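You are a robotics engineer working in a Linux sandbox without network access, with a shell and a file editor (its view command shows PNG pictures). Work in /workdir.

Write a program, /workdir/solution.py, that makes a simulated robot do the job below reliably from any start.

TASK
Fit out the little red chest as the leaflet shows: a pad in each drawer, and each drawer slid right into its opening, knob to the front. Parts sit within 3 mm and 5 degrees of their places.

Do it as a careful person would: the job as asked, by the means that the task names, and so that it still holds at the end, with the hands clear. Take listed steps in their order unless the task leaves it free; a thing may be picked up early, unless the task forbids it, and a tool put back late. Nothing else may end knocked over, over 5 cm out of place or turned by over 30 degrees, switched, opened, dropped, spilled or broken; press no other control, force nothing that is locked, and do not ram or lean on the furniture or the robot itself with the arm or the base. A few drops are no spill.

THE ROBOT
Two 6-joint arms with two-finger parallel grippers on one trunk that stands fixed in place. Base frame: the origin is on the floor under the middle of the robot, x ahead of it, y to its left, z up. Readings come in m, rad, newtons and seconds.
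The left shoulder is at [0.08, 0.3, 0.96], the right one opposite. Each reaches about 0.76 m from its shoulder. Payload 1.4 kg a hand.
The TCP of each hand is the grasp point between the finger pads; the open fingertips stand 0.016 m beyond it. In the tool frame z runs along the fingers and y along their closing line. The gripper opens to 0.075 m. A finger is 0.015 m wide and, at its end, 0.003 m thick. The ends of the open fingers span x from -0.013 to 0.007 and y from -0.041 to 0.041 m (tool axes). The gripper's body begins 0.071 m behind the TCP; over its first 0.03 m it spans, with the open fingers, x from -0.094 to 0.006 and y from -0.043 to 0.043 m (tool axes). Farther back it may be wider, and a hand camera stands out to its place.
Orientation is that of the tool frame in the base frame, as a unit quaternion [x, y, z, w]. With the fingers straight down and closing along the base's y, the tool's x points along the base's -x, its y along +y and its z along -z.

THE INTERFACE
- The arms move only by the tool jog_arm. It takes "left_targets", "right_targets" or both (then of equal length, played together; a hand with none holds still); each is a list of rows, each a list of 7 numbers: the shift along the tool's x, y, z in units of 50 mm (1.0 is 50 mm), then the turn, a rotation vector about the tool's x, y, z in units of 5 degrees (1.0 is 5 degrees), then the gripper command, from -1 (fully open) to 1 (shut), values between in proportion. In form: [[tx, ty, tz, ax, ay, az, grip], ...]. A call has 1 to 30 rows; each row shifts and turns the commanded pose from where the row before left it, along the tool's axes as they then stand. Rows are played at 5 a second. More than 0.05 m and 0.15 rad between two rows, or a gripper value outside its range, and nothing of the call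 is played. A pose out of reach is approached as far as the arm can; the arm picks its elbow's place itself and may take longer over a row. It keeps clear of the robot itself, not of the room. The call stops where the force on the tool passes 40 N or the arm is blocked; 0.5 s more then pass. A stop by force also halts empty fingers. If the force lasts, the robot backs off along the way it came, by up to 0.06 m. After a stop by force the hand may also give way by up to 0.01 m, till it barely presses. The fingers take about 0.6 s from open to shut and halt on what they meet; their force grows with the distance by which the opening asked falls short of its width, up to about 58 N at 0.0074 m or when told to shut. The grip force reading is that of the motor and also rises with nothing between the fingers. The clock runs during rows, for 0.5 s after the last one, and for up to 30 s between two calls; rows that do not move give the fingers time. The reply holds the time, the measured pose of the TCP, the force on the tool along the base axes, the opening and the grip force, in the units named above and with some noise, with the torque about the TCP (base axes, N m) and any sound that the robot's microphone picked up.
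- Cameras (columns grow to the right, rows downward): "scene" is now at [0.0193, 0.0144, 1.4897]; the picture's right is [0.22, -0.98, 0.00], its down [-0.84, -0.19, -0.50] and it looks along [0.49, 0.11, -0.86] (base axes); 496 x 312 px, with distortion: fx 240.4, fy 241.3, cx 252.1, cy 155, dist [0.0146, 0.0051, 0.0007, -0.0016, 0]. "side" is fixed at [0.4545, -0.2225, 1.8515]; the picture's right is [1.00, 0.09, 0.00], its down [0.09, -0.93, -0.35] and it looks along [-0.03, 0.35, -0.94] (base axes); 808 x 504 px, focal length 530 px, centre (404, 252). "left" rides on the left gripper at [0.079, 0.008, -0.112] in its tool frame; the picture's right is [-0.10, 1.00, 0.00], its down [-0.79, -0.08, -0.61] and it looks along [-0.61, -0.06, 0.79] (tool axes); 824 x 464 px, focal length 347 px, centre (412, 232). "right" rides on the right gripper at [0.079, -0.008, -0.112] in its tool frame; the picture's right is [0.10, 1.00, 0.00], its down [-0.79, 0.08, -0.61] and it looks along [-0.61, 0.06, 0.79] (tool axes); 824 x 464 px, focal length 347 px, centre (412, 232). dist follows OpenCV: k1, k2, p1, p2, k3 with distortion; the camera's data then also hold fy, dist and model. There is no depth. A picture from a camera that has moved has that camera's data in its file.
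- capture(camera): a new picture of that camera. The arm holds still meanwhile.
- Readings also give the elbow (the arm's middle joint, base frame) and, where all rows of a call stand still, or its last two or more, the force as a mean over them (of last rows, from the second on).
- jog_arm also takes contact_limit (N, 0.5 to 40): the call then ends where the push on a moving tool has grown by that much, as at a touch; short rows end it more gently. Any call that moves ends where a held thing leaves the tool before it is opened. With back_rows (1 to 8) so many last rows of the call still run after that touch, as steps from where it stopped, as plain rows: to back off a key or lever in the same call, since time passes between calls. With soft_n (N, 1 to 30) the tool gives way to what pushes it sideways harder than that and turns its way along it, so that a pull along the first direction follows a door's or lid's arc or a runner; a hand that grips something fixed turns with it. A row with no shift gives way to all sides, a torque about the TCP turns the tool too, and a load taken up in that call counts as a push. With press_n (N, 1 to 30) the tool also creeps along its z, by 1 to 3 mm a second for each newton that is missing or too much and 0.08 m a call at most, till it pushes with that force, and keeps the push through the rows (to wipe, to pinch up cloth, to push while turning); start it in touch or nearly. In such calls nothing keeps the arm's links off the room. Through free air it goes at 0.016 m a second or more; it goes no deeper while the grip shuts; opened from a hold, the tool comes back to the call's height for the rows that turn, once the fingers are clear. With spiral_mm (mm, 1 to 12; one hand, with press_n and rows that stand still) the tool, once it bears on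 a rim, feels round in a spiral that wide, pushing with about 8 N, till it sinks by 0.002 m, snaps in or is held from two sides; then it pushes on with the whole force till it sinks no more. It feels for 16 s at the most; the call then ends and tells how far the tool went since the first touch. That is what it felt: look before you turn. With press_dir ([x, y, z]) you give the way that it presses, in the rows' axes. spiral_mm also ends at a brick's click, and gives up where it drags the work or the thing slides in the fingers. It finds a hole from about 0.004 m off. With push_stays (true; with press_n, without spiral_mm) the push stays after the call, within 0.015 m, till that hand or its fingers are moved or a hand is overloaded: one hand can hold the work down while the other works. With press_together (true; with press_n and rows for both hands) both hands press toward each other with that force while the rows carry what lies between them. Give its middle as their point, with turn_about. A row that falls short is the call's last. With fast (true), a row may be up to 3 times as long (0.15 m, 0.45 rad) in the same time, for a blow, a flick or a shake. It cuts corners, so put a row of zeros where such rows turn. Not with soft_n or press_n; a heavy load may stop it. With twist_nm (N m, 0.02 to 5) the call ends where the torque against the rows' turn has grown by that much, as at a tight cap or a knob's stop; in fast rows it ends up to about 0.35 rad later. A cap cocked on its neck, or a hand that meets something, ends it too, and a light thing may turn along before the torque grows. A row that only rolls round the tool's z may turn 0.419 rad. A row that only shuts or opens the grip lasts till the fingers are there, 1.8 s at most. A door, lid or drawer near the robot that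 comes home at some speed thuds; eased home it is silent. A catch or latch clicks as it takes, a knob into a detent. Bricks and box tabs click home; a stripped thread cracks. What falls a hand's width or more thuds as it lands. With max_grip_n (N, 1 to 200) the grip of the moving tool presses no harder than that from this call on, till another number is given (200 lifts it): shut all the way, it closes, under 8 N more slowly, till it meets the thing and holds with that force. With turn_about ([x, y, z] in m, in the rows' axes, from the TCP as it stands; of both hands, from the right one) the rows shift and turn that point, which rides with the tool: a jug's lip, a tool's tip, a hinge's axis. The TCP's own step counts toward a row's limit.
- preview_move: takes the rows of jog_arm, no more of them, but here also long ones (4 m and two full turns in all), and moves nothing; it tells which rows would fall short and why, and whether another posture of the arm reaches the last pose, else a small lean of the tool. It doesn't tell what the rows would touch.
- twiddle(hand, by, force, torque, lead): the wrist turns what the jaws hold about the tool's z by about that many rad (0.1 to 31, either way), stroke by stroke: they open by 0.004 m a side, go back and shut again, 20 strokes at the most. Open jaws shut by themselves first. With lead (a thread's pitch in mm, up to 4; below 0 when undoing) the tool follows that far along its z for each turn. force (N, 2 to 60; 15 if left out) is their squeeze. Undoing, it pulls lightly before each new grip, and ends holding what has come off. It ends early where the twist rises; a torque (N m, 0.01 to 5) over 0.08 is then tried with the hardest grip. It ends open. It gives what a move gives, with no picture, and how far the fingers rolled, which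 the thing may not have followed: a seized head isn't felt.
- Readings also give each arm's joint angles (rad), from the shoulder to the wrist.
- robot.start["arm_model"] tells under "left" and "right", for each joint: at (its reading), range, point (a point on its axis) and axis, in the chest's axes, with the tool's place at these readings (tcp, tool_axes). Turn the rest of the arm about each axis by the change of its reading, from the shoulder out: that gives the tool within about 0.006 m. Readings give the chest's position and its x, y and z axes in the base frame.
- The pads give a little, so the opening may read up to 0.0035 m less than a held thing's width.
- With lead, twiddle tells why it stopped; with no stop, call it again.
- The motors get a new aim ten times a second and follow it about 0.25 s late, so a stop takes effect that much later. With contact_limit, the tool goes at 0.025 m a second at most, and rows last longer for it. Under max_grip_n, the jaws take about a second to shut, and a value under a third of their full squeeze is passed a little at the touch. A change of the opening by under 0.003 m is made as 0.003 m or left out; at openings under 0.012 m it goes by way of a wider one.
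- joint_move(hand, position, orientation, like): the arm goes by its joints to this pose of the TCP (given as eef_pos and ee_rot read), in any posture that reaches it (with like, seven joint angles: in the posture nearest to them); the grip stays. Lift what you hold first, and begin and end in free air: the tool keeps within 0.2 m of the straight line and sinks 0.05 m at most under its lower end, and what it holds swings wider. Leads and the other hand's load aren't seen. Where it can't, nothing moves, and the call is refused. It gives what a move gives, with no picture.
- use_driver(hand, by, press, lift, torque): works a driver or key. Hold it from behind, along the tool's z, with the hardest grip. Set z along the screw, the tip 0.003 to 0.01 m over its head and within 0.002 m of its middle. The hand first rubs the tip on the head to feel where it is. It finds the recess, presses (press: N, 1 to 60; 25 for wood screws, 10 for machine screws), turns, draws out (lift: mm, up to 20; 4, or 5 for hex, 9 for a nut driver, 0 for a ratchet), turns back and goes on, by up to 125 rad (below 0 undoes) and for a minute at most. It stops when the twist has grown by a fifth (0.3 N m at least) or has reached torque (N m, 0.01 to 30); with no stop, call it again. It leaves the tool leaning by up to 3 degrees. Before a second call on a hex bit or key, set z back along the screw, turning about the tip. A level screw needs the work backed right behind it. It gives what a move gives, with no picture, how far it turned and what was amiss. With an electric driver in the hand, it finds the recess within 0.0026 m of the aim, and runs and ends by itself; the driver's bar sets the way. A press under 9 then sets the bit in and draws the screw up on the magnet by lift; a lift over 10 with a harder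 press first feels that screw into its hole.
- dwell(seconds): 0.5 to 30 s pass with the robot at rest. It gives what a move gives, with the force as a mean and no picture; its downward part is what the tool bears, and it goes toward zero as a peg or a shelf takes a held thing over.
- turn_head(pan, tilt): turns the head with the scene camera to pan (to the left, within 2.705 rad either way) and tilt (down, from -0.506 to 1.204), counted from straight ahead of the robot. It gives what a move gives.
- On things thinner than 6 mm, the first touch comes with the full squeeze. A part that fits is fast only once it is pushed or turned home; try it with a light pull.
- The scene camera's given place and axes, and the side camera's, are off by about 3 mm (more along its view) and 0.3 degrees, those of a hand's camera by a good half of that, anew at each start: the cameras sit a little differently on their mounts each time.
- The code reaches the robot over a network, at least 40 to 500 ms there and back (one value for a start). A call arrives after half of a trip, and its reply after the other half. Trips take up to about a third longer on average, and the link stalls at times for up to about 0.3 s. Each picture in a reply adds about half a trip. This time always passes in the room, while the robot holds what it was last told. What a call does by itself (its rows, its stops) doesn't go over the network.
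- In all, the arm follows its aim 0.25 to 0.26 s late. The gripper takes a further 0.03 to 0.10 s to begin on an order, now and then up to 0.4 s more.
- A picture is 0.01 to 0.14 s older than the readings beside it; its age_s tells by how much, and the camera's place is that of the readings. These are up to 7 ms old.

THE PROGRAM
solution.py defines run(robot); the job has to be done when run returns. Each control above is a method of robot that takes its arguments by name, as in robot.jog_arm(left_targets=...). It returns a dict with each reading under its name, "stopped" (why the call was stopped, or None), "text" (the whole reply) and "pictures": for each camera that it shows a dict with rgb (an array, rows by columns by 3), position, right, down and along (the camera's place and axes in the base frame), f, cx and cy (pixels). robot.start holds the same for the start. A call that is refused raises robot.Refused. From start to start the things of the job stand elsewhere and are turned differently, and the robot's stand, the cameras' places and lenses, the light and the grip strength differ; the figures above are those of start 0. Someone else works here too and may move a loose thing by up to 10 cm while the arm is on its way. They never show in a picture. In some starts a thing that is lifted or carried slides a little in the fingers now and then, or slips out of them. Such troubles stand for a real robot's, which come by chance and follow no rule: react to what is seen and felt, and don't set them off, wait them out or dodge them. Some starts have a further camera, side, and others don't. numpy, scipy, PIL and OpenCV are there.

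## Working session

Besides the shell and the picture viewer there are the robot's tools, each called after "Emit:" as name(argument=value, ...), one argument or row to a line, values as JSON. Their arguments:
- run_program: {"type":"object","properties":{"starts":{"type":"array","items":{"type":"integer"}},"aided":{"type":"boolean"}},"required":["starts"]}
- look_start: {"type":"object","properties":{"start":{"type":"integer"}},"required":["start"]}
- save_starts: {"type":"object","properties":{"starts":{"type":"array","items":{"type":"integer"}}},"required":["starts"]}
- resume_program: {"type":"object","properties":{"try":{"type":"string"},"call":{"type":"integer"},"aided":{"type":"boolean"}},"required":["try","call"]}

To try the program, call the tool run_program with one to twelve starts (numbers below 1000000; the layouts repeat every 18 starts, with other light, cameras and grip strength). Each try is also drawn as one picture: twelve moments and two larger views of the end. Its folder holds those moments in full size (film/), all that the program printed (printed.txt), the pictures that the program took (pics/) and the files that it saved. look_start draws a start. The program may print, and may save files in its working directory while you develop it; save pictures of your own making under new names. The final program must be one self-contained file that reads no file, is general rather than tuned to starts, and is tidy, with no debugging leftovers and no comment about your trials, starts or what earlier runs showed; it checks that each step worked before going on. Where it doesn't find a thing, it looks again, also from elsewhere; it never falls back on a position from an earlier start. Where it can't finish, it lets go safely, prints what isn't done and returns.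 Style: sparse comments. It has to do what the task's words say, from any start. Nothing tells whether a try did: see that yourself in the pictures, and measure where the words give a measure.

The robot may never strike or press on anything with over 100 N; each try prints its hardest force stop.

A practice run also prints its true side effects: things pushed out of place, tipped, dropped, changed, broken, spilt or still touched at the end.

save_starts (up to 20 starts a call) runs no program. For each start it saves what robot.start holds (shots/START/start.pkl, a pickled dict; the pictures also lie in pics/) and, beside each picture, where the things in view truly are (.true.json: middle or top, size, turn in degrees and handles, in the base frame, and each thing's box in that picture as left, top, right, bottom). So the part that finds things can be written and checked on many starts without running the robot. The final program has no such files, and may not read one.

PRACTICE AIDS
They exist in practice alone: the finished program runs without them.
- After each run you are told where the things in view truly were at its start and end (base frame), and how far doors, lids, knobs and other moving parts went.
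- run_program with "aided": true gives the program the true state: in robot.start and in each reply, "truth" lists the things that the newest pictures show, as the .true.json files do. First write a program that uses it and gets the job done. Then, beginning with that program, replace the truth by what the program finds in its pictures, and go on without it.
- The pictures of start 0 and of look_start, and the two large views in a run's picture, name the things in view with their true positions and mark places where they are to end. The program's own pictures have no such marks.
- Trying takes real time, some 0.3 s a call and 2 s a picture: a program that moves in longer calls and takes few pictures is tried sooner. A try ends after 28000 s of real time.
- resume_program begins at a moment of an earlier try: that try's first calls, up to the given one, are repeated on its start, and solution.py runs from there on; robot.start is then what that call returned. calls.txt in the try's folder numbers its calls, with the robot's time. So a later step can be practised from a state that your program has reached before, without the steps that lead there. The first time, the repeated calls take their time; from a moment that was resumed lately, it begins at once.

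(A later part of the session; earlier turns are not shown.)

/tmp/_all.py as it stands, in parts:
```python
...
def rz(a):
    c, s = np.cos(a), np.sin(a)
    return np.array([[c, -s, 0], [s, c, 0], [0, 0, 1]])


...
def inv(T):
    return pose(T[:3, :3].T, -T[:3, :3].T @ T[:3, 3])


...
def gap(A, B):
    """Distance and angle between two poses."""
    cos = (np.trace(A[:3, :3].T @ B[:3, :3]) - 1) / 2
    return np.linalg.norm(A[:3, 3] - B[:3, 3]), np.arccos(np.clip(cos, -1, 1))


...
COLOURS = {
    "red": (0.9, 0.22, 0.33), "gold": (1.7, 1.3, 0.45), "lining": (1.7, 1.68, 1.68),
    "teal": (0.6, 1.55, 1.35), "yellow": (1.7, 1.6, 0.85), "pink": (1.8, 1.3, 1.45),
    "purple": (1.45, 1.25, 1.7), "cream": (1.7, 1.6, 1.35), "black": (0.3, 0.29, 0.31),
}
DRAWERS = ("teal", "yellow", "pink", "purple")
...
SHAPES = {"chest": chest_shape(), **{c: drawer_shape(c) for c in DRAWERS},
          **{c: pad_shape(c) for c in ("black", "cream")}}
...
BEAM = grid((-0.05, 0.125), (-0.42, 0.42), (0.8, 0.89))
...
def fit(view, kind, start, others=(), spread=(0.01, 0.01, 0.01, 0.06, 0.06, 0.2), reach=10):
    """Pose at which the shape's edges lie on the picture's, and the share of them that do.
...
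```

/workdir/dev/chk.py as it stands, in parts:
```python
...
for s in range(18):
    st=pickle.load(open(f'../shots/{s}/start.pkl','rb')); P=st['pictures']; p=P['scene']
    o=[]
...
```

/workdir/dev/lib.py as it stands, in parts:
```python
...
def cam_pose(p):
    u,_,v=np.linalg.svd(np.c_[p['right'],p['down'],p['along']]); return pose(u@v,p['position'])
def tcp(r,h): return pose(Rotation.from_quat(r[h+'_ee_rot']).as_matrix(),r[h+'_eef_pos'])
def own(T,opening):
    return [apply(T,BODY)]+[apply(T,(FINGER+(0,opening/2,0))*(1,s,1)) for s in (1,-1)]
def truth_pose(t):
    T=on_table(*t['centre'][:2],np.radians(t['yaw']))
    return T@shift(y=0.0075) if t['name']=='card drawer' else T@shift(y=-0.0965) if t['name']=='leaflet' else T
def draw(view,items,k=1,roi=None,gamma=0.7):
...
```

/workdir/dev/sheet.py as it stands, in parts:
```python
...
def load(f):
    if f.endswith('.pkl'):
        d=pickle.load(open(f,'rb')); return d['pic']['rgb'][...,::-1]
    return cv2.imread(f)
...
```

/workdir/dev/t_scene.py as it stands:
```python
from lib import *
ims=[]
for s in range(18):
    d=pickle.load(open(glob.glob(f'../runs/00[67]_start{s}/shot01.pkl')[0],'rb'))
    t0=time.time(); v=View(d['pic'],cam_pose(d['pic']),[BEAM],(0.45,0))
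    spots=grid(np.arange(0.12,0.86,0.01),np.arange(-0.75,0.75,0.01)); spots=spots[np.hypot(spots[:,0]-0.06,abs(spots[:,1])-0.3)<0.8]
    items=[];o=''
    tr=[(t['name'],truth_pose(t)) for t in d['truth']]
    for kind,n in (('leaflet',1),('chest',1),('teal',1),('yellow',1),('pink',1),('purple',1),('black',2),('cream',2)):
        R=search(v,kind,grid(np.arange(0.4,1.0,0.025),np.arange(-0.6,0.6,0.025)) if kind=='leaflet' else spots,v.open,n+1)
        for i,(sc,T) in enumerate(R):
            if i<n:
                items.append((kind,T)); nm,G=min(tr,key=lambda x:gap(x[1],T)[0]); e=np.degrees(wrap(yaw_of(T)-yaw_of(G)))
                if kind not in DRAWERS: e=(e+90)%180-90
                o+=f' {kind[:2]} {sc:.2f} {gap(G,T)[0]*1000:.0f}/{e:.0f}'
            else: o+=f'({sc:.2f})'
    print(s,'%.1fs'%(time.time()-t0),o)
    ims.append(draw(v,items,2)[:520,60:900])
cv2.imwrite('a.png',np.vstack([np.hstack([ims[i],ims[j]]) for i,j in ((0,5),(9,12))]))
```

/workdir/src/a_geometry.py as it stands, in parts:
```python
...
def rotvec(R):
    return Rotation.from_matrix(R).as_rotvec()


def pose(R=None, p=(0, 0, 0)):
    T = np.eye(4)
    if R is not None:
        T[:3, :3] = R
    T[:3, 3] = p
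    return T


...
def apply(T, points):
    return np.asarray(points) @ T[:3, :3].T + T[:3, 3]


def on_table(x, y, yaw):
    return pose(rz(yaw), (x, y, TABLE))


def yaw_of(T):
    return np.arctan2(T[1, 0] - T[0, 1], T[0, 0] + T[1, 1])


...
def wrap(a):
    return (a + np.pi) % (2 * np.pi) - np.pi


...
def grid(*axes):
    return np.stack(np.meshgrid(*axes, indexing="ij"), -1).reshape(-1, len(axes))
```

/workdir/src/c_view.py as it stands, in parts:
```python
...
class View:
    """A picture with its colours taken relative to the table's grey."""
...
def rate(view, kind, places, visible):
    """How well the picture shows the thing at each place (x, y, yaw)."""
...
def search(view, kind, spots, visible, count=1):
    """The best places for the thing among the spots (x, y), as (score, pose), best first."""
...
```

View /workdir/start0/pics/000_scene.png

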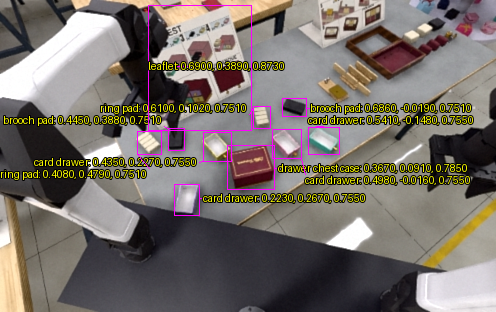

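```bash
cd /workdir/dev; python3 t_scene.py; ls ../runs/006_start0 ../runs/006_start3
```

```text
0 2.2s  le 0.84 196/29(0.53) ch 1.02 8/-1(0.78) te 0.80 10/-0 ye 0.86 4/-0(0.49) pi 0.92 8/-1(0.51) pu 0.68 0/-1(0.30) bl 1.07 5/2 bl 1.01 10/3(0.90) cr 0.99 9/-0 cr 0.91 9/3(0.60)
1 2.0s  le 0.77 139/-19(0.58) ch 0.91 162/48(0.84) te 0.95 3/2(0.37) ye 0.73 3/-1(0.41) pi 0.88 4/0(0.55) pu 0.78 3/-3(0.29) bl 1.04 4/0 bl 1.02 1/2(0.96) cr 0.98 5/2 cr 0.97 8/0(0.71)
2 2.1s  le 0.72 152/-65(0.50) ch 0.90 131/-5(0.84) te 0.85 4/-1(0.28) ye 0.81 2/-0(0.51) pi 0.79 4/1(0.51) pu 0.34 25/-103(0.30) bl 1.01 3/-1 bl 0.97 4/1(0.83) cr 0.93 4/1 cr 0.87 7/-1(0.63)
3 2.3s  le 0.83 201/43(0.57) ch 0.99 7/-2(0.89) te 0.92 6/-2(0.41) ye 0.87 6/-0(0.48) pi 0.86 6/-1(0.54) pu 0.69 8/-1 bl 1.06 6/-0 bl 1.02 8/-4(0.86) cr 1.00 9/2 cr 0.98 10/0(0.61)
4 2.4s  le 0.84 247/-18(0.57) ch 0.98 6/-2(0.84) te 0.44 6/-1(0.33) ye 0.75 8/4(0.50) pi 0.77 7/0(0.41) pu 0.45 8/3 bl 1.00 6/-0 bl 0.92 9/-7(0.87) cr 0.90 8/-3 cr 0.81 9/-2(0.63)
5 2.2s  le 0.79 129/-19 ch 0.92 4/-1(0.86) te 0.84 3/1 ye 0.65 5/1(0.55) pi 0.73 3/0(0.49) pu 0.36 6/-4(0.29) bl 1.00 5/4 bl 0.95 5/3(0.77) cr 0.97 6/1 cr 0.93 7/1
6 2.3s  le 0.75 173/-61(0.46) ch 0.88 6/1(0.82) te 0.81 7/1(0.35) ye 0.76 9/-1(0.47) pi 0.67 7/1(0.52) pu 0.67 11/1 bl 1.01 8/3 bl 0.97 14/4(0.70) cr 0.95 4/1 cr 0.89 9/4(0.64)
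7 2.2s  le 0.81 214/-12(0.54) ch 0.92 5/0(0.91) te 0.97 2/-0(0.29) ye 0.74 2/-0(0.51) pi 0.71 2/-2(0.46) pu 0.71 2/0(0.24) bl 1.00 4/1 bl 1.00 2/-3(0.84) cr 0.93 6/0 cr 0.90 4/3(0.61)
8 2.2s  le 0.77 218/-16(0.49) ch 0.93 2/1(0.89) te 0.97 4/-0(0.36) ye 0.85 2/-0(0.43) pi 0.91 4/-1(0.54) pu 0.64 3/-1(0.27) bl 1.05 2/-1 bl 1.05 5/0(0.76) cr 0.94 2/-1 cr 0.86 3/-0(0.62)
9 2.3s  le 0.80 194/4(0.40) ch 0.93 12/-0(0.77) te 1.02 4/-1(0.34) ye 0.75 2/1(0.49) pi 0.81 4/2(0.48) pu 0.43 486/-94(0.41) bl 1.08 2/1 bl 1.04 2/4(0.80) cr 0.88 6/1 cr 0.83 16/-1(0.63)
10 2.1s  le 0.64 138/26(0.50) ch 0.86 152/-31(0.81) te 1.03 5/-1(0.37) ye 0.78 4/0(0.54) pi 0.92 7/-0(0.55) pu 0.55 6/2(0.27) bl 1.06 3/-1 bl 1.05 5/0(0.93) cr 0.95 2/2 cr 0.95 3/-1(0.67)
11 2.0s  le 0.68 141/90(0.47) ch 0.96 185/88(0.77) te 0.97 3/1(0.31) ye 0.89 2/0(0.46) pi 0.81 2/0(0.54) pu 0.32 26/-87(0.30) bl 1.00 4/-2 bl 1.00 6/3(0.89) cr 0.90 5/-3 cr 0.88 5/-5(0.65)
12 2.3s  le 0.82 133/70(0.47) ch 0.97 6/0(0.70) te 0.56 2/176(0.39) ye 0.62 15/94(0.47) pi 0.84 7/0(0.42) pu 0.60 13/1(0.38) bl 1.02 3/-2 bl 0.92 6/-5(0.91) cr 0.98 4/0 cr 0.93 6/4(0.68)
13 2.3s  le 0.72 188/-1(0.54) ch 0.94 216/3(0.89) te 0.93 9/1(0.33) ye 0.93 8/-1(0.49) pi 0.93 9/0(0.55) pu 0.77 7/0(0.29) bl 1.07 8/0 bl 1.06 8/-1(0.94) cr 0.97 9/-1 cr 0.96 8/-2(0.74)
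14 2.4s  le 0.85 141/23(0.49) ch 0.86 5/-4(0.78) te 0.87 1/-1 ye 0.72 1/1(0.47) pi 0.64 2/-1(0.44) pu 0.51 1/0(0.22) bl 0.99 5/-3 bl 0.99 2/-2(0.82) cr 0.95 4/-2 cr 0.88 7/0(0.63)
15 2.2s  le 0.74 157/66(0.46) ch 0.87 132/-4(0.83) te 0.82 7/-0(0.36) ye 0.83 6/0(0.44) pi 0.66 7/-0(0.52) pu 0.70 8/-2 bl 1.02 8/2 bl 0.99 8/-5(0.82) cr 0.97 7/0 cr 0.94 9/3(0.66)
16 2.2s  le 0.78 157/-9(0.51) ch 0.92 9/-1(0.88) te 0.86 6/-1 ye 0.80 5/0(0.48) pi 0.92 5/-0(0.48) pu 0.59 5/-0(0.33) bl 1.05 4/-2 bl 1.04 5/1(0.99) cr 0.98 5/-4 cr 0.95 9/0(0.70)
17 2.6s  le 0.62 146/-31 ch 0.94 9/1(0.82) te 0.99 8/-2(0.32) ye 0.78 6/-1(0.42) pi 0.96 9/1(0.50) pu 0.62 6/1(0.29) bl 1.05 8/-1 bl 1.04 9/-1(0.91) cr 0.91 13/-1 cr 0.86 11/2(0.60)
../runs/006_start0:
calls.txt
film
film.png
pics
printed.txt
shot01.pkl
shot02_brooch.pkl
shot03_card.pkl
shot04_step.pkl
shot05_step.pkl
shot06_step.pkl
shot07_step.pkl
shot08_step.pkl
shot09_step.pkl
shot10_step.pkl
shot11_step.pkl
shot12_step.pkl
shot13_step.pkl
shot14_step.pkl
shot15_step.pkl
shot16_step.pkl
shot17_step.pkl
shot18_step.pkl
shot19_step.pkl
shot20_step.pkl
shot21_step.pkl
shot22_step.pkl
shot23_step.pkl
shot24_step.pkl
shot25_step.pkl
shot26_step.pkl
shot27_step.pkl
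shot28_ring.pkl
shot29_ring.pkl
shot30_chest.pkl
shot31_card.pkl
shot32_card.pkl
solution.py

../runs/006_start3:
calls.txt
film
film.png
pics
printed.txt
shot01.pkl
shot02_chest.pkl
shot03_card.pkl
shot04_ring.pkl
shot05_card.pkl
shot06_chest.pkl
shot07_brooch.pkl
shot08_brooch.pkl
shot09_card.pkl
shot10_ring.pkl
solution.py
```

```bash
cd /workdir/dev; cat > t_hand.py <<'EOF'
from lib import *
def scene_kinds(s):
    d=pickle.load(open(glob.glob(f'../runs/00[67]_start{s}/shot01.pkl')[0],'rb'))
    v=View(d['pic'],cam_pose(d['pic']),[BEAM],(0.45,0)); out=[]
    for t in d['truth']:
        T=truth_pose(t)
        if t['name']=='card drawer':
            pl=np.array([[T[0,3]+dx,T[1,3]+dy,yaw_of(T)] for dx in np.arange(-.012,.013,.003) for dy in np.arange(-.012,.013,.003)])
            out.append([[rate(v,k,pl,v.open).max() for k in DRAWERS],T])
        else:
            k={'ring pad':'cream','brooch pad':'black','drawer chest case':'chest'}.get(t['name'])
            if k: out.append([k,T])
    from scipy.optimize import linear_sum_assignment as lsa
    D=[o for o in out if isinstance(o[0],list)]
    a,b=lsa(-np.array([o[0] for o in D]))
    for i,j in zip(a,b): D[i][0]=DRAWERS[j]
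    return out
if __name__=='__main__':
    K={s:scene_kinds(s) for s in range(18)}
    pickle.dump(K,open('kinds.pkl','wb'))
    for s in (0,12): print([(k,T[:2,3].round(3).tolist()) for k,T in K[s]])
    d=pickle.load(open('../runs/006_start3/shot03_card.pkl','rb')); print(d['truth']); print(d['pic'].keys())
EOF
python3 t_hand.py
```

```text
[('chest', [0.367, 0.091]), ('teal', [0.544, -0.141]), ('black', [0.445, 0.388]), ('yellow', [0.44, 0.233]), ('black', [0.686, -0.019]), ('pink', [0.503, -0.01]), ('cream', [0.408, 0.479]), ('purple', [0.23, 0.268]), ('cream', [0.61, 0.102])]
[('chest', [0.4, 0.041]), ('teal', [0.213, -0.141]), ('black', [0.629, -0.043]), ('yellow', [0.526, 0.091]), ('black', [0.328, -0.222]), ('pink', [0.521, -0.129]), ('cream', [0.742, 0.042]), ('purple', [0.652, 0.212]), ('cream', [0.379, -0.118])]
[{'name': 'drawer chest case', 'centre': [0.41, 0.051, 0.785], 'size': [0.127, 0.094, 0.091], 'yaw': 66.0, 'tilt': 0, 'foot_top_z': [0.74, 0.831]}, {'name': 'card drawer', 'centre': [0.24, -0.207, 0.755], 'size': [0.056, 0.105, 0.03], 'yaw': -139.0, 'tilt': 0, 'foot_top_z': [0.74, 0.77]}, {'name': 'brooch pad', 'centre': [0.575, -0.03, 0.751], 'size': [0.049, 0.083, 0.022], 'yaw': -165.0, 'tilt': 0, 'foot_top_z': [0.74, 0.762]}, {'name': 'card drawer', 'centre': [0.574, 0.116, 0.755], 'size': [0.056, 0.105, 0.03], 'yaw': -119.0, 'tilt': 0, 'foot_top_z': [0.74, 0.77]}, {'name': 'brooch pad', 'centre': [0.38, -0.285, 0.751], 'size': [0.049, 0.083, 0.022], 'yaw': -1.0, 'tilt': 0, 'foot_top_z': [0.74, 0.762]}, {'name': 'card drawer', 'centre': [0.309, -0.049, 0.755], 'size': [0.056, 0.105, 0.03], 'yaw': -141.0, 'tilt': 0, 'foot_top_z': [0.74, 0.77]}, {'name': 'ring pad', 'centre': [0.721, 0.154, 0.751], 'size': [0.049, 0.083, 0.022], 'yaw': 88.0, 'tilt':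 0, 'foot_top_z': [0.74, 0.762]}, {'name': 'card drawer', 'centre': [0.599, 0.26, 0.755], 'size': [0.056, 0.105, 0.03], 'yaw': -153.0, 'tilt': 0, 'foot_top_z': [0.74, 0.77]}, {'name': 'ring pad', 'centre': [0.436, -0.122, 0.751], 'size': [0.049, 0.083, 0.022], 'yaw': -168.0, 'tilt': 0, 'foot_top_z': [0.74, 0.762]}, {'name': 'long divider', 'centre': [0.117, -0.456, 0.761], 'size': [0.209, 0.005, 0.026], 'yaw': -45.0, 'tilt': 0, 'foot_top_z': [0.748, 0.774]}, {'name': 'short divider', 'centre': [0.085, -0.488, 0.761], 'size': [0.119, 0.005, 0.026], 'yaw': -45.0, 'tilt': 0, 'foot_top_z': [0.748, 0.774]}, {'name': 'short divider', 'centre': [0.053, -0.52, 0.761], 'size': [0.119, 0.005, 0.026], 'yaw': -45.0, 'tilt': 0, 'foot_top_z': [0.748, 0.774]}, {'name': 'wing knob', 'centre': [0.216, -0.428, 0.759], 'size': [0.031, 0.012, 0.026], 'yaw': -135.0, 'tilt': 0, 'foot_top_z': [0.746, 0.771]}, {'name': 'divider rack', 'centre': [0.085, -0.488, 0.748], 'size': [0.125, 0.09, 0.016], 'yaw': -135.0, 'tilt': 0, 'foot_top_z': [0.74, 0.756]}, {'name': 'movement cover', 'centre': [0.166, -0.378, 0.756], 'size': [0.062, 0.052, 0.005], 'yaw': -45.0, 'tilt': 0, 'foot_top_z': [0.754, 0.759]}, {'name': 'parts rest', 'centre': [0.184, -0.396, 0.747], 'size': [0.13, 0.06, 0.014], 'yaw': -45.0, 'tilt': 0, 'foot_top_z': [0.74, 0.754]}]
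dict_keys(['position', 'right', 'down', 'along', 'f', 'cx', 'cy', 'age_s', 'rgb'])
```

```bash
cd /workdir/dev; cat > t_hand2.py <<'EOF'
from lib import *
K=pickle.load(open('kinds.pkl','rb'))
NAME={'drawer chest case':('chest',),'card drawer':DRAWERS,'ring pad':('cream',),'brooch pad':('black',)}
def items_of(s,truth):
    out=[]
    for t in truth:
        if t['name'] in NAME:
            T=truth_pose(t); k=min([x for x in K[s] if x[0] in NAME[t['name']]],key=lambda x:gap(x[1],T)[0]+0.1*gap(x[1],T)[1])[0]; out.append((k,T))
    return out
def load(f):
    d=pickle.load(open(f,'rb')); h=d['cam']; T=tcp(d['r'],h)
    v=View(d['pic'],cam_pose(d['pic']),own(T,d['r'][h+'_opening']),T[:2,3])
    return d,h,T,v
if __name__=='__main__':
  ims=[]
  for s in map(int,sys.argv[1:]):
    for f in sorted(glob.glob(f'../runs/00[67]_start{s}/shot*_[crb]*.pkl')):
        d,h,T,v=load(f); items=items_of(s,d['truth']); res=[]; o=''; t0=time.time()
        items.sort(key=lambda x:np.linalg.norm(x[1][:3,3]-T[:3,3]))
        for k,G in items:
            if np.linalg.norm(G[:2,3]-T[:2,3])>0.2: continue
            st=np.arange(-0.036,0.037,0.006)
            R=search(v,k,grid(st+G[0,3],st+G[1,3]),v.open,1)
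            if not R or R[0][0]<0.4: o+=f' | {k} none'; continue
            S=R[0][1]
            if k not in DRAWERS and abs(wrap(yaw_of(S)-yaw_of(G)))>1.6: S=S@pose(rz(np.pi))
            F,sup=fit(v,k,S,res); res.append((k,F)); E=F@inv(G)
            o+=f' | {k} {R[0][0]:.2f} {sup:.2f} d{(F[:3,3]-G[:3,3])*1000} r{np.degrees(rotvec(E[:3,:3]))}'
        np.set_printoptions(precision=1)
        print(s,f.split('/')[-1][4:6],h[0],'%.1fs'%(time.time()-t0),o)
        ims.append(draw(v,res)[::-1,::-1])
  while len(ims)%2: ims.append(ims[0]*0)
  cv2.imwrite('a.png',np.vstack([np.hstack(ims[i:i+2]) for i in range(0,min(len(ims),8),2)]))
EOF
python3 t_hand2.py 3
```

```text
3 02 l 0.1s  | chest 0.84 0.06 d[-17.83 -21.89   3.89] r[ 0.08  2.04 66.91] | pink 0.78 0.19 d[38.83 29.32  1.4 ] r[-0.71  0.42 12.34]
3 03 l 0.2s  | yellow 0.96 0.69 d[ 1.6 -1.9  4.1] r[ -1.5   2.6 178.9] | black 0.79 0.95 d[ 0.  -7.9  4.5] r[-3.4 -1.3 -2.2] | purple 0.48 0.32 d[ 17.4 -30.9   1.1] r[   0.9   -0.2 -178.4] | cream 0.85 0.47 d[ 24.7 -24.    4.3] r[  2.9  -5.7 -90.7] | chest none
3 04 l 0.2s  | yellow 0.86 0.77 d[0.7 1.5 5.3] r[ -2.2   2.4 178.8] | purple 0.97 0.85 d[ 3.1 -0.3  2.2] r[ -2.7   2.7 178.5] | cream 0.92 0.65 d[-5.1 -0.7 11.8] r[-0.9 -2.2 -1.5]
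3 05 l 0.2s  | purple 0.94 0.69 d[4.5 2.6 5.4] r[-1.7 -2.5 -1.1] | yellow 0.92 0.77 d[ 16.1 -43.4   1.1] r[ -0.3  -2.4 -92.8] | cream 0.94 0.39 d[ 14.1 -28.8   1.8] r[-2.5  0.5 -8.8]
3 06 r 0.1s  | chest 0.86 0.09 d[ 0.6 27.4  6.4] r[ -1.1   0.2 -58.5] | pink 0.66 0.41 d[16.7 22.   1.4] r[ -1.8   0.7 -88.3]
3 07 r 0.1s  | black 1.09 0.94 d[ 2.1 -1.8 -5. ] r[-1.8  3.   1.7] | cream none | yellow 0.83 0.20 d[19.4 -6.7 -0.4] r[-3.  -0.8 82.7] | chest none
3 08 r 0.1s  | black 1.10 0.98 d[-3.9  2.2 -4.6] r[-0.6  1.7  1.6] | teal 0.97 0.34 d[17.8 -5.8  1.3] r[ -2.2  -0.5 -88. ] | cream 0.85 0.40 d[-8.1 -0.6 -2.9] r[  1.2  -1.  -11.1]
3 09 r 0.3s  | pink 1.14 0.71 d[-0.5 -6.5  0.5] r[-1.8  2.9  1.6] | chest 0.81 0.12 d[-22.    1.4   0.3] r[ -0.1   2.2 -18.8] | cream 0.78 0.22 d[6.7 2.5 1.2] r[  0.6   0.5 -31.7] | teal 0.88 0.88 d[ 5.2 -8.7  8.6] r[-2.1  3.   1.6]
3 10 r 0.1s  | cream 1.10 0.73 d[-1.  -4.4  1.6] r[1.5 0.3 1.5] | pink 1.01 0.42 d[-2.9 -8.3  2.7] r[  -1.    -1.4 -177.9] | black 1.09 0.86 d[-4.5  4.7 -9.2] r[-1.2  3.5  1.9] | chest none | black none
```

View /workdir/dev/a.png

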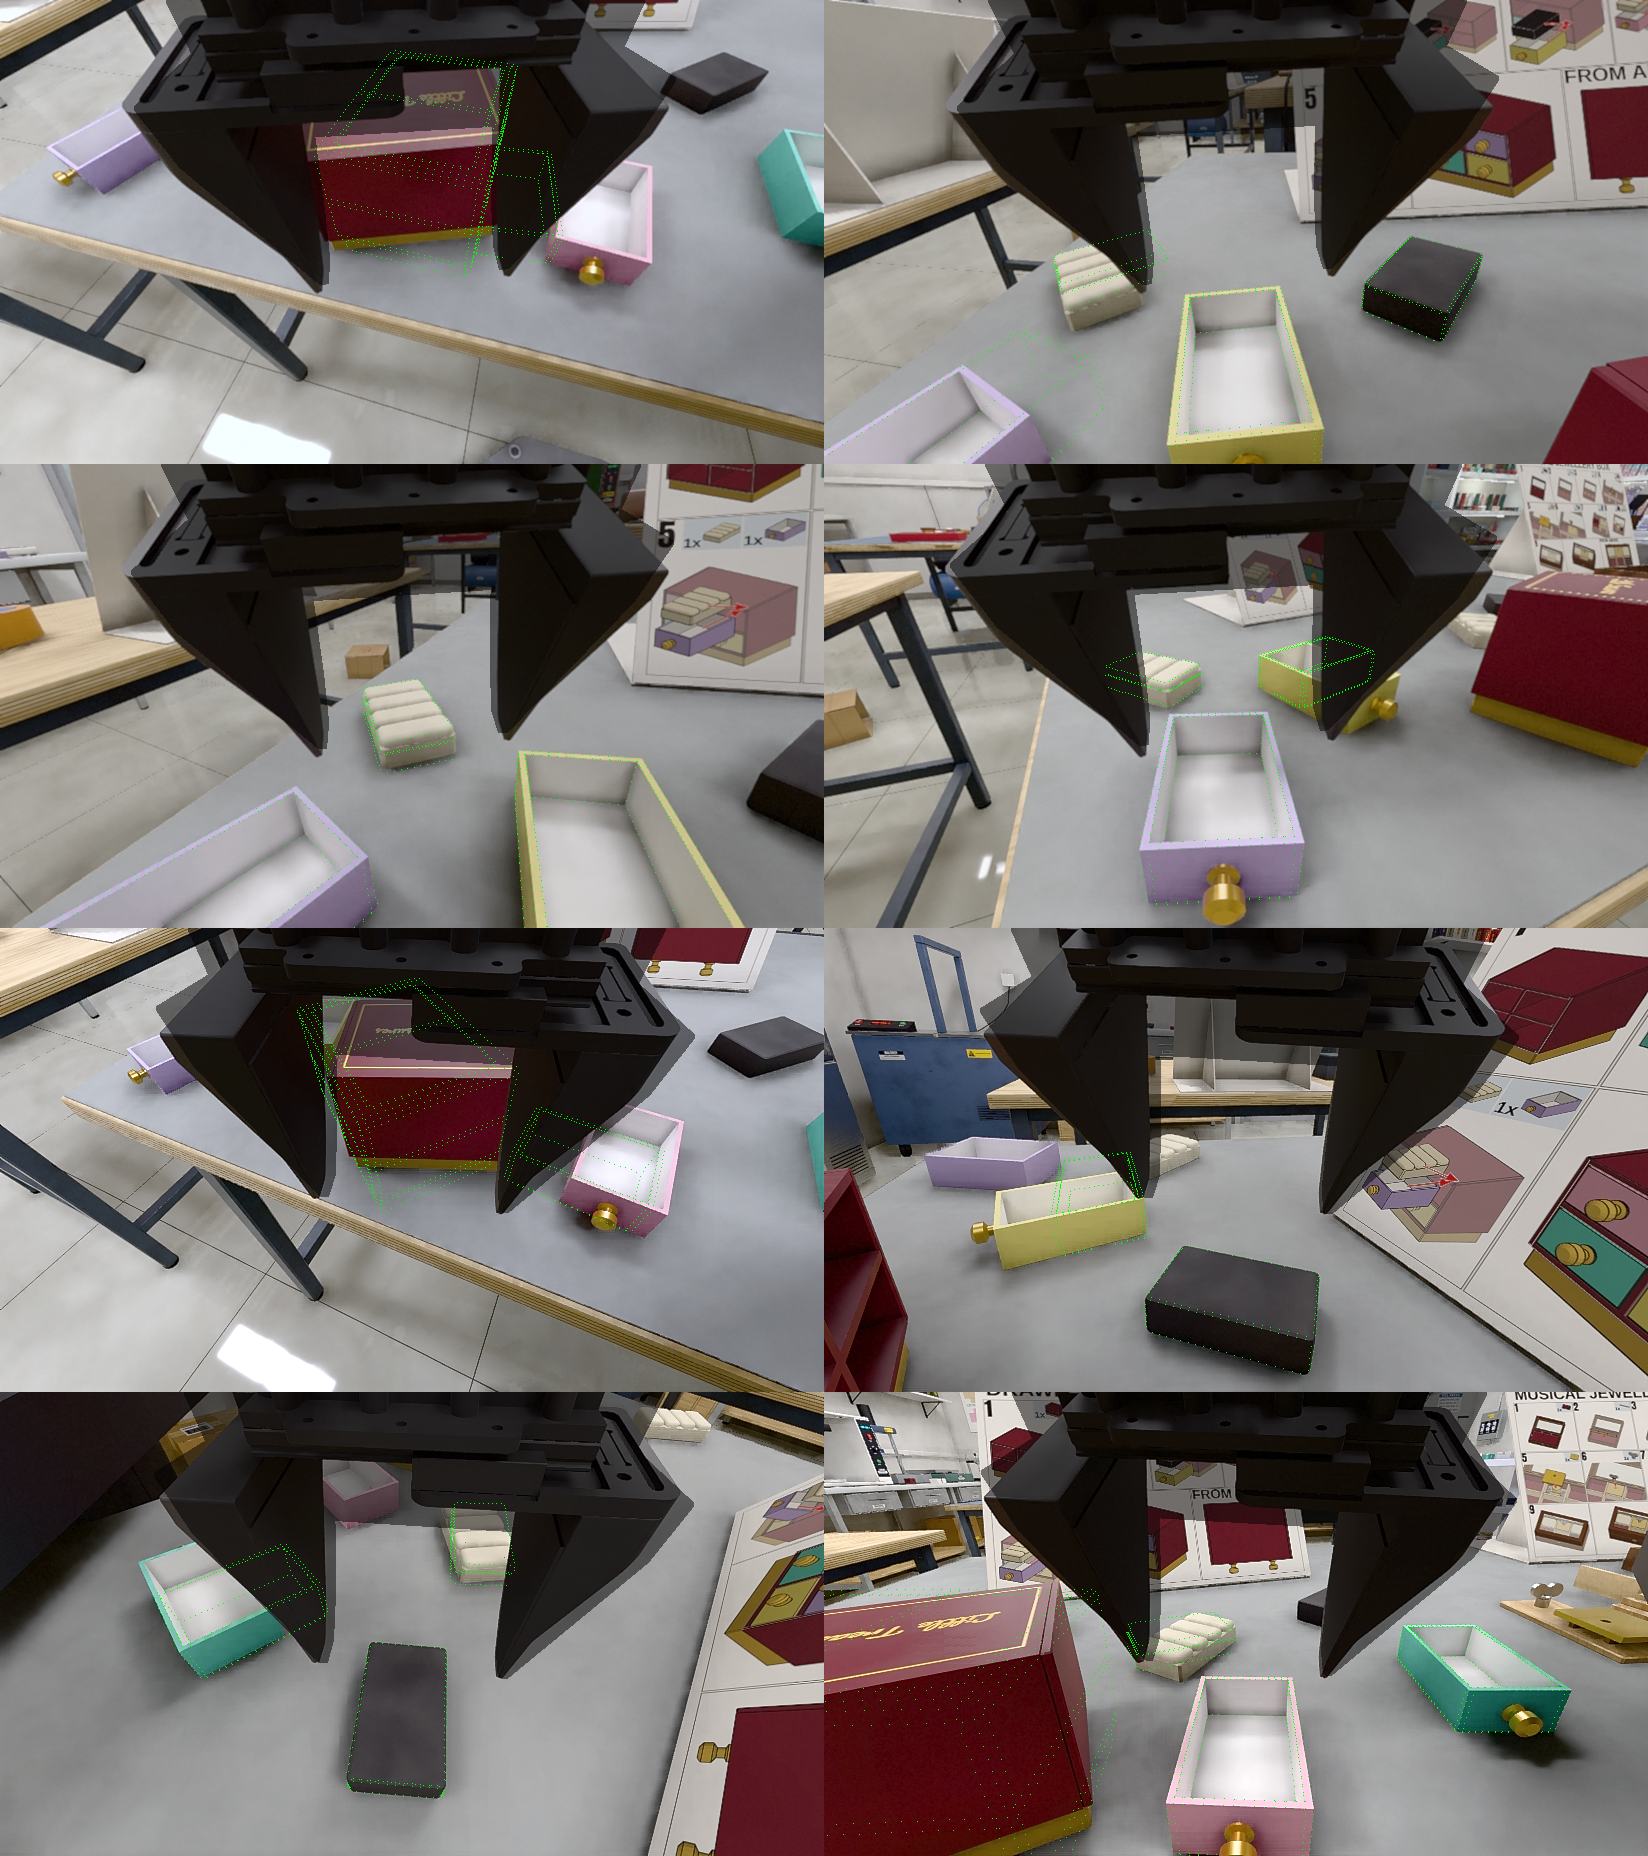

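```bash
cd /workdir/dev; cat > layouts.py <<'EOF'
from lib import *
K=pickle.load(open('kinds.pkl','rb'))
S=400
def px(p): return np.round(np.stack([(0.62-p[...,1])*S,(0.95-p[...,0])*S],-1)).astype(np.int32)
ims=[]
for s in range(18):
    im=np.full((int(0.9*S),int(1.24*S),3),150,np.uint8)
    for y in (0.3,-0.3):
        for r in (0.51,0.63): cv2.circle(im,tuple(px(np.array([0.06,y])).tolist()),int(r*S),(110,110,110),1)
    cv2.rectangle(im,tuple(px(np.array([0.16,0.45])).tolist()),tuple(px(np.array([0.0,-0.45])).tolist()),(60,60,60),-1)
    seen={}
    for f in sorted(glob.glob(f'../runs/00[67]_start{s}/shot*.pkl'))+[f'../shots/{s}/start.pkl']:
        d=pickle.load(open(f,'rb'))
        for t in d.get('truth') or []:
            if t['name'] not in ('card drawer','ring pad','brooch pad','drawer chest case'): seen[(t['name'],tuple(t['centre']))]=t
    for t in seen.values():
        T=on_table(*t['centre'][:2],np.radians(t['yaw'])); w,dd=np.array(t['size'][:2])/2
        cv2.polylines(im,[px(apply(T,[[-w,-dd,0],[w,-dd,0],[w,dd,0],[-w,dd,0]]))],True,(255,255,255) if t['name']=='leaflet' else (0,90,160),1)
    for k,T in K[s]:
        w,dd=SHAPES[k].half; c=tuple((np.array(COLOURS[k])[::-1]*140).clip(0,255).tolist())
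        cv2.fillConvexPoly(im,px(apply(T,[[-w,-dd,0],[w,-dd,0],[w,dd,0],[-w,dd,0]])),c)
        if k in DRAWERS: cv2.circle(im,tuple(px(apply(T,[0,-0.055,0])).tolist()),3,(0,120,200),-1)
        if k=='chest': cv2.polylines(im,[px(apply(T,[[-w,-dd,0],[-w,-dd-.13,0],[w,-dd-.13,0],[w,-dd,0]]))],False,(0,0,200),1)
    cv2.putText(im,str(s),(5,20),0,0.7,(0,0,0),2); im[-1]=0; im[:,-1]=0; ims.append(im)
ims+= [ims[0]*0]*2
cv2.imwrite('a.png',np.vstack([np.hstack(ims[i:i+4]) for i in range(0,20,4)]))
EOF
python3 layouts.py
```

```text
Traceback (most recent call last):
  File "/workdir/dev/layouts.py", line 20, in <module>
    w,dd=SHAPES[k].half; c=tuple((np.array(COLOURS[k])[::-1]*140).clip(0,255).tolist())
                                           ~~~~~~~^^^
KeyError: 'chest'
```

View /workdir/dev/a.png

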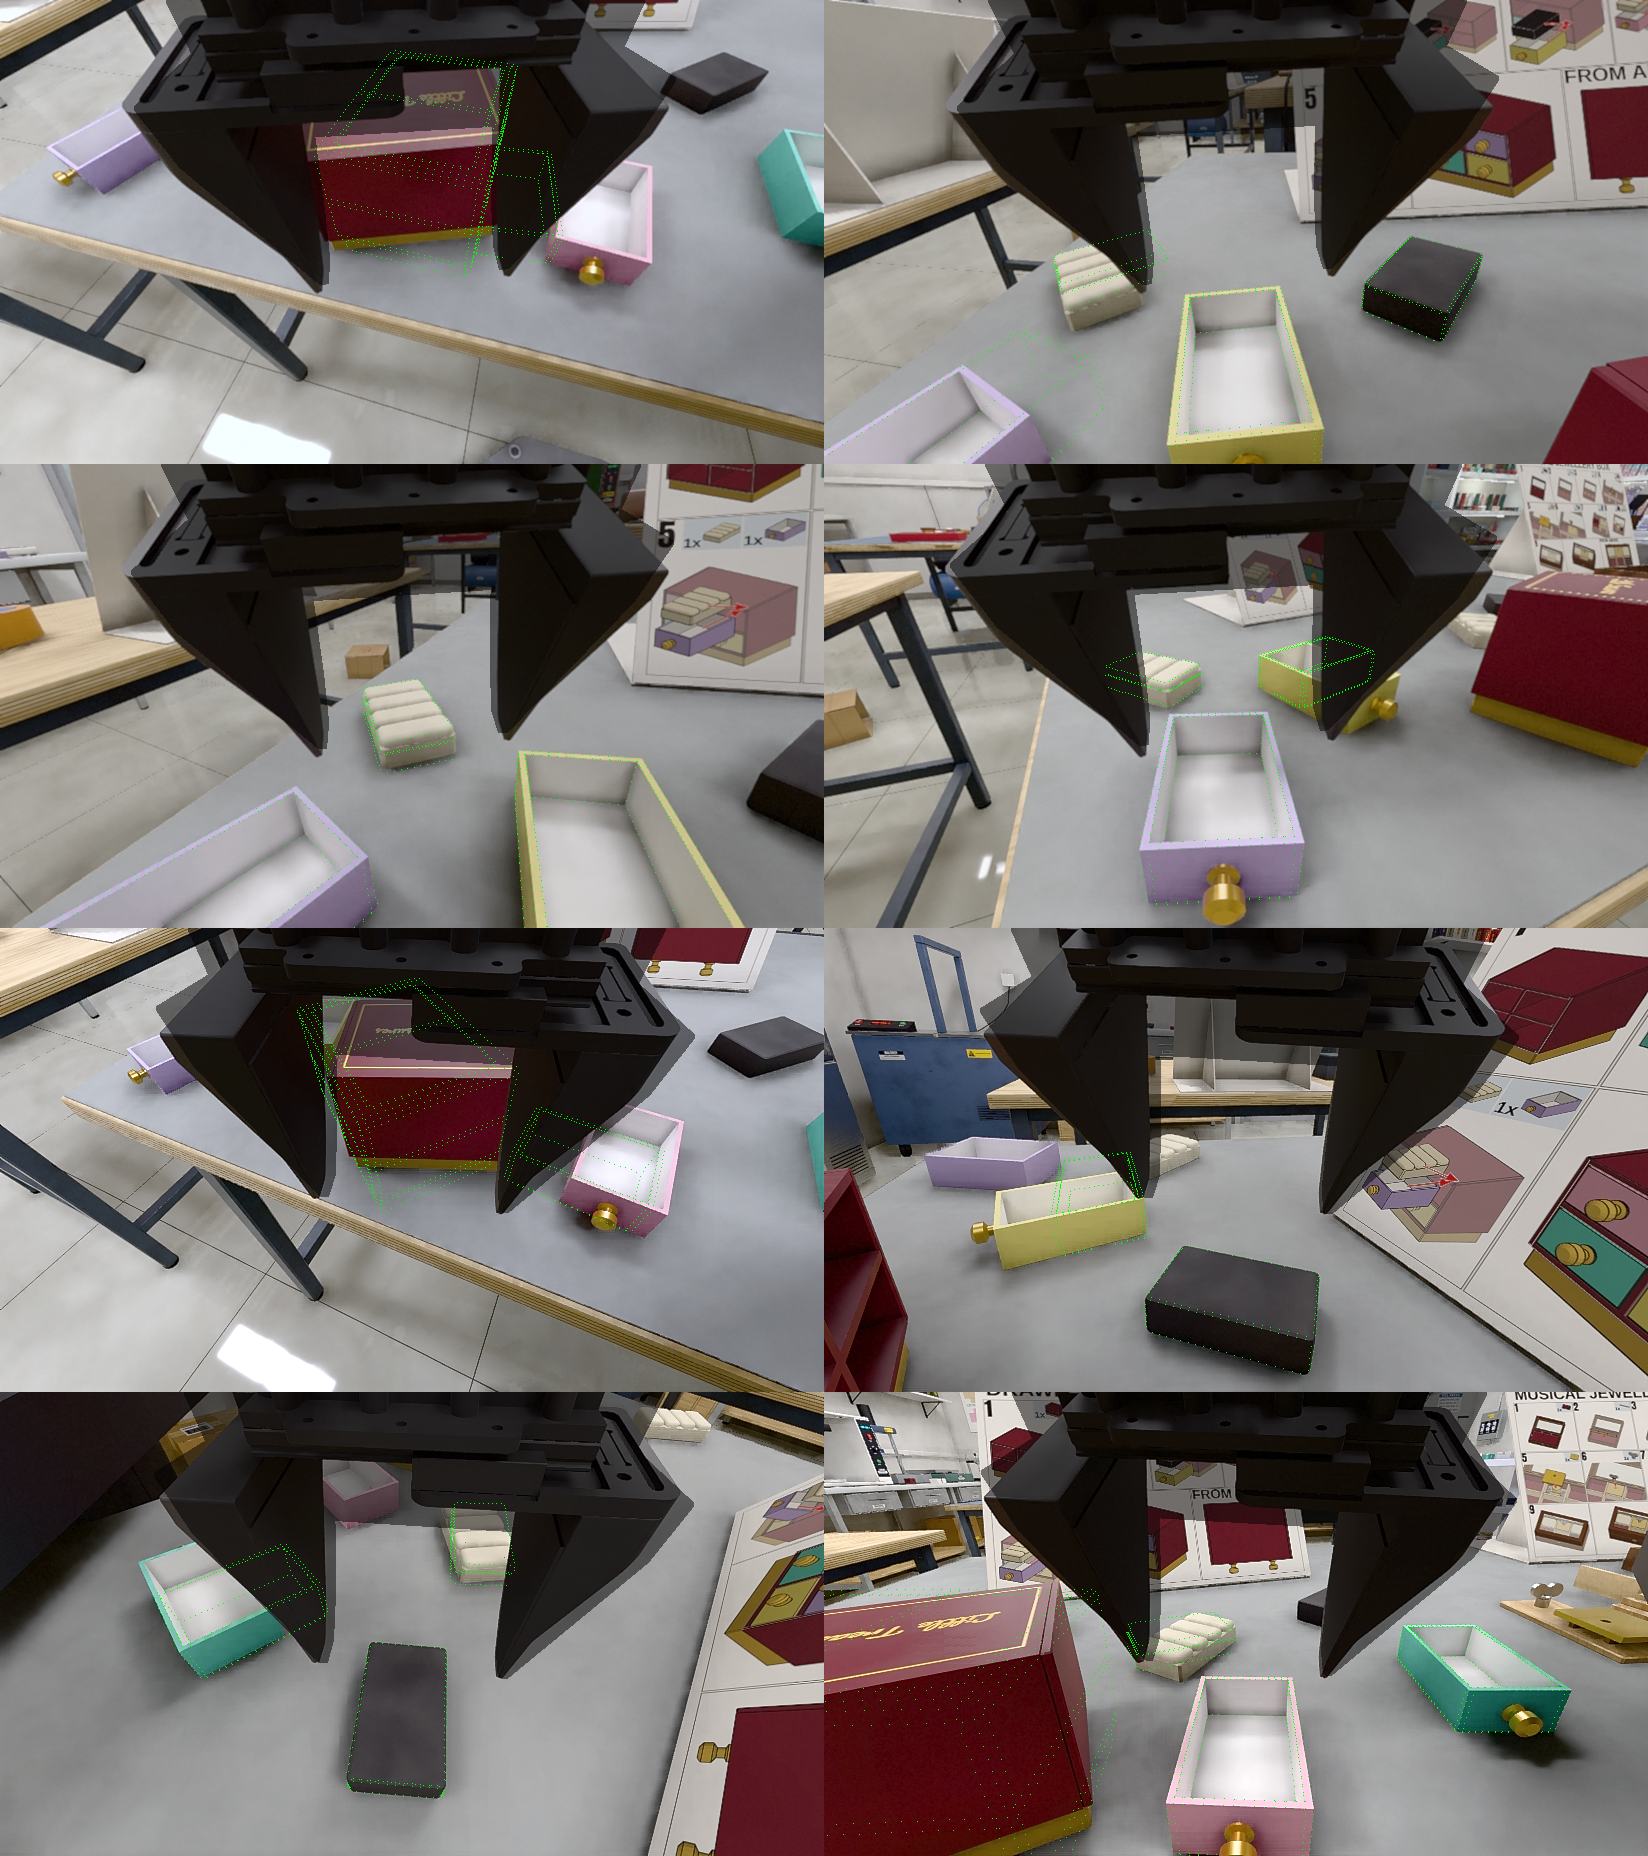

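```bash
cd /workdir/dev; sed -i "s/COLOURS\[k\])/COLOURS.get(k,COLOURS['red']))/" layouts.py; python3 layouts.py && echo ok
```

```text
ok
```

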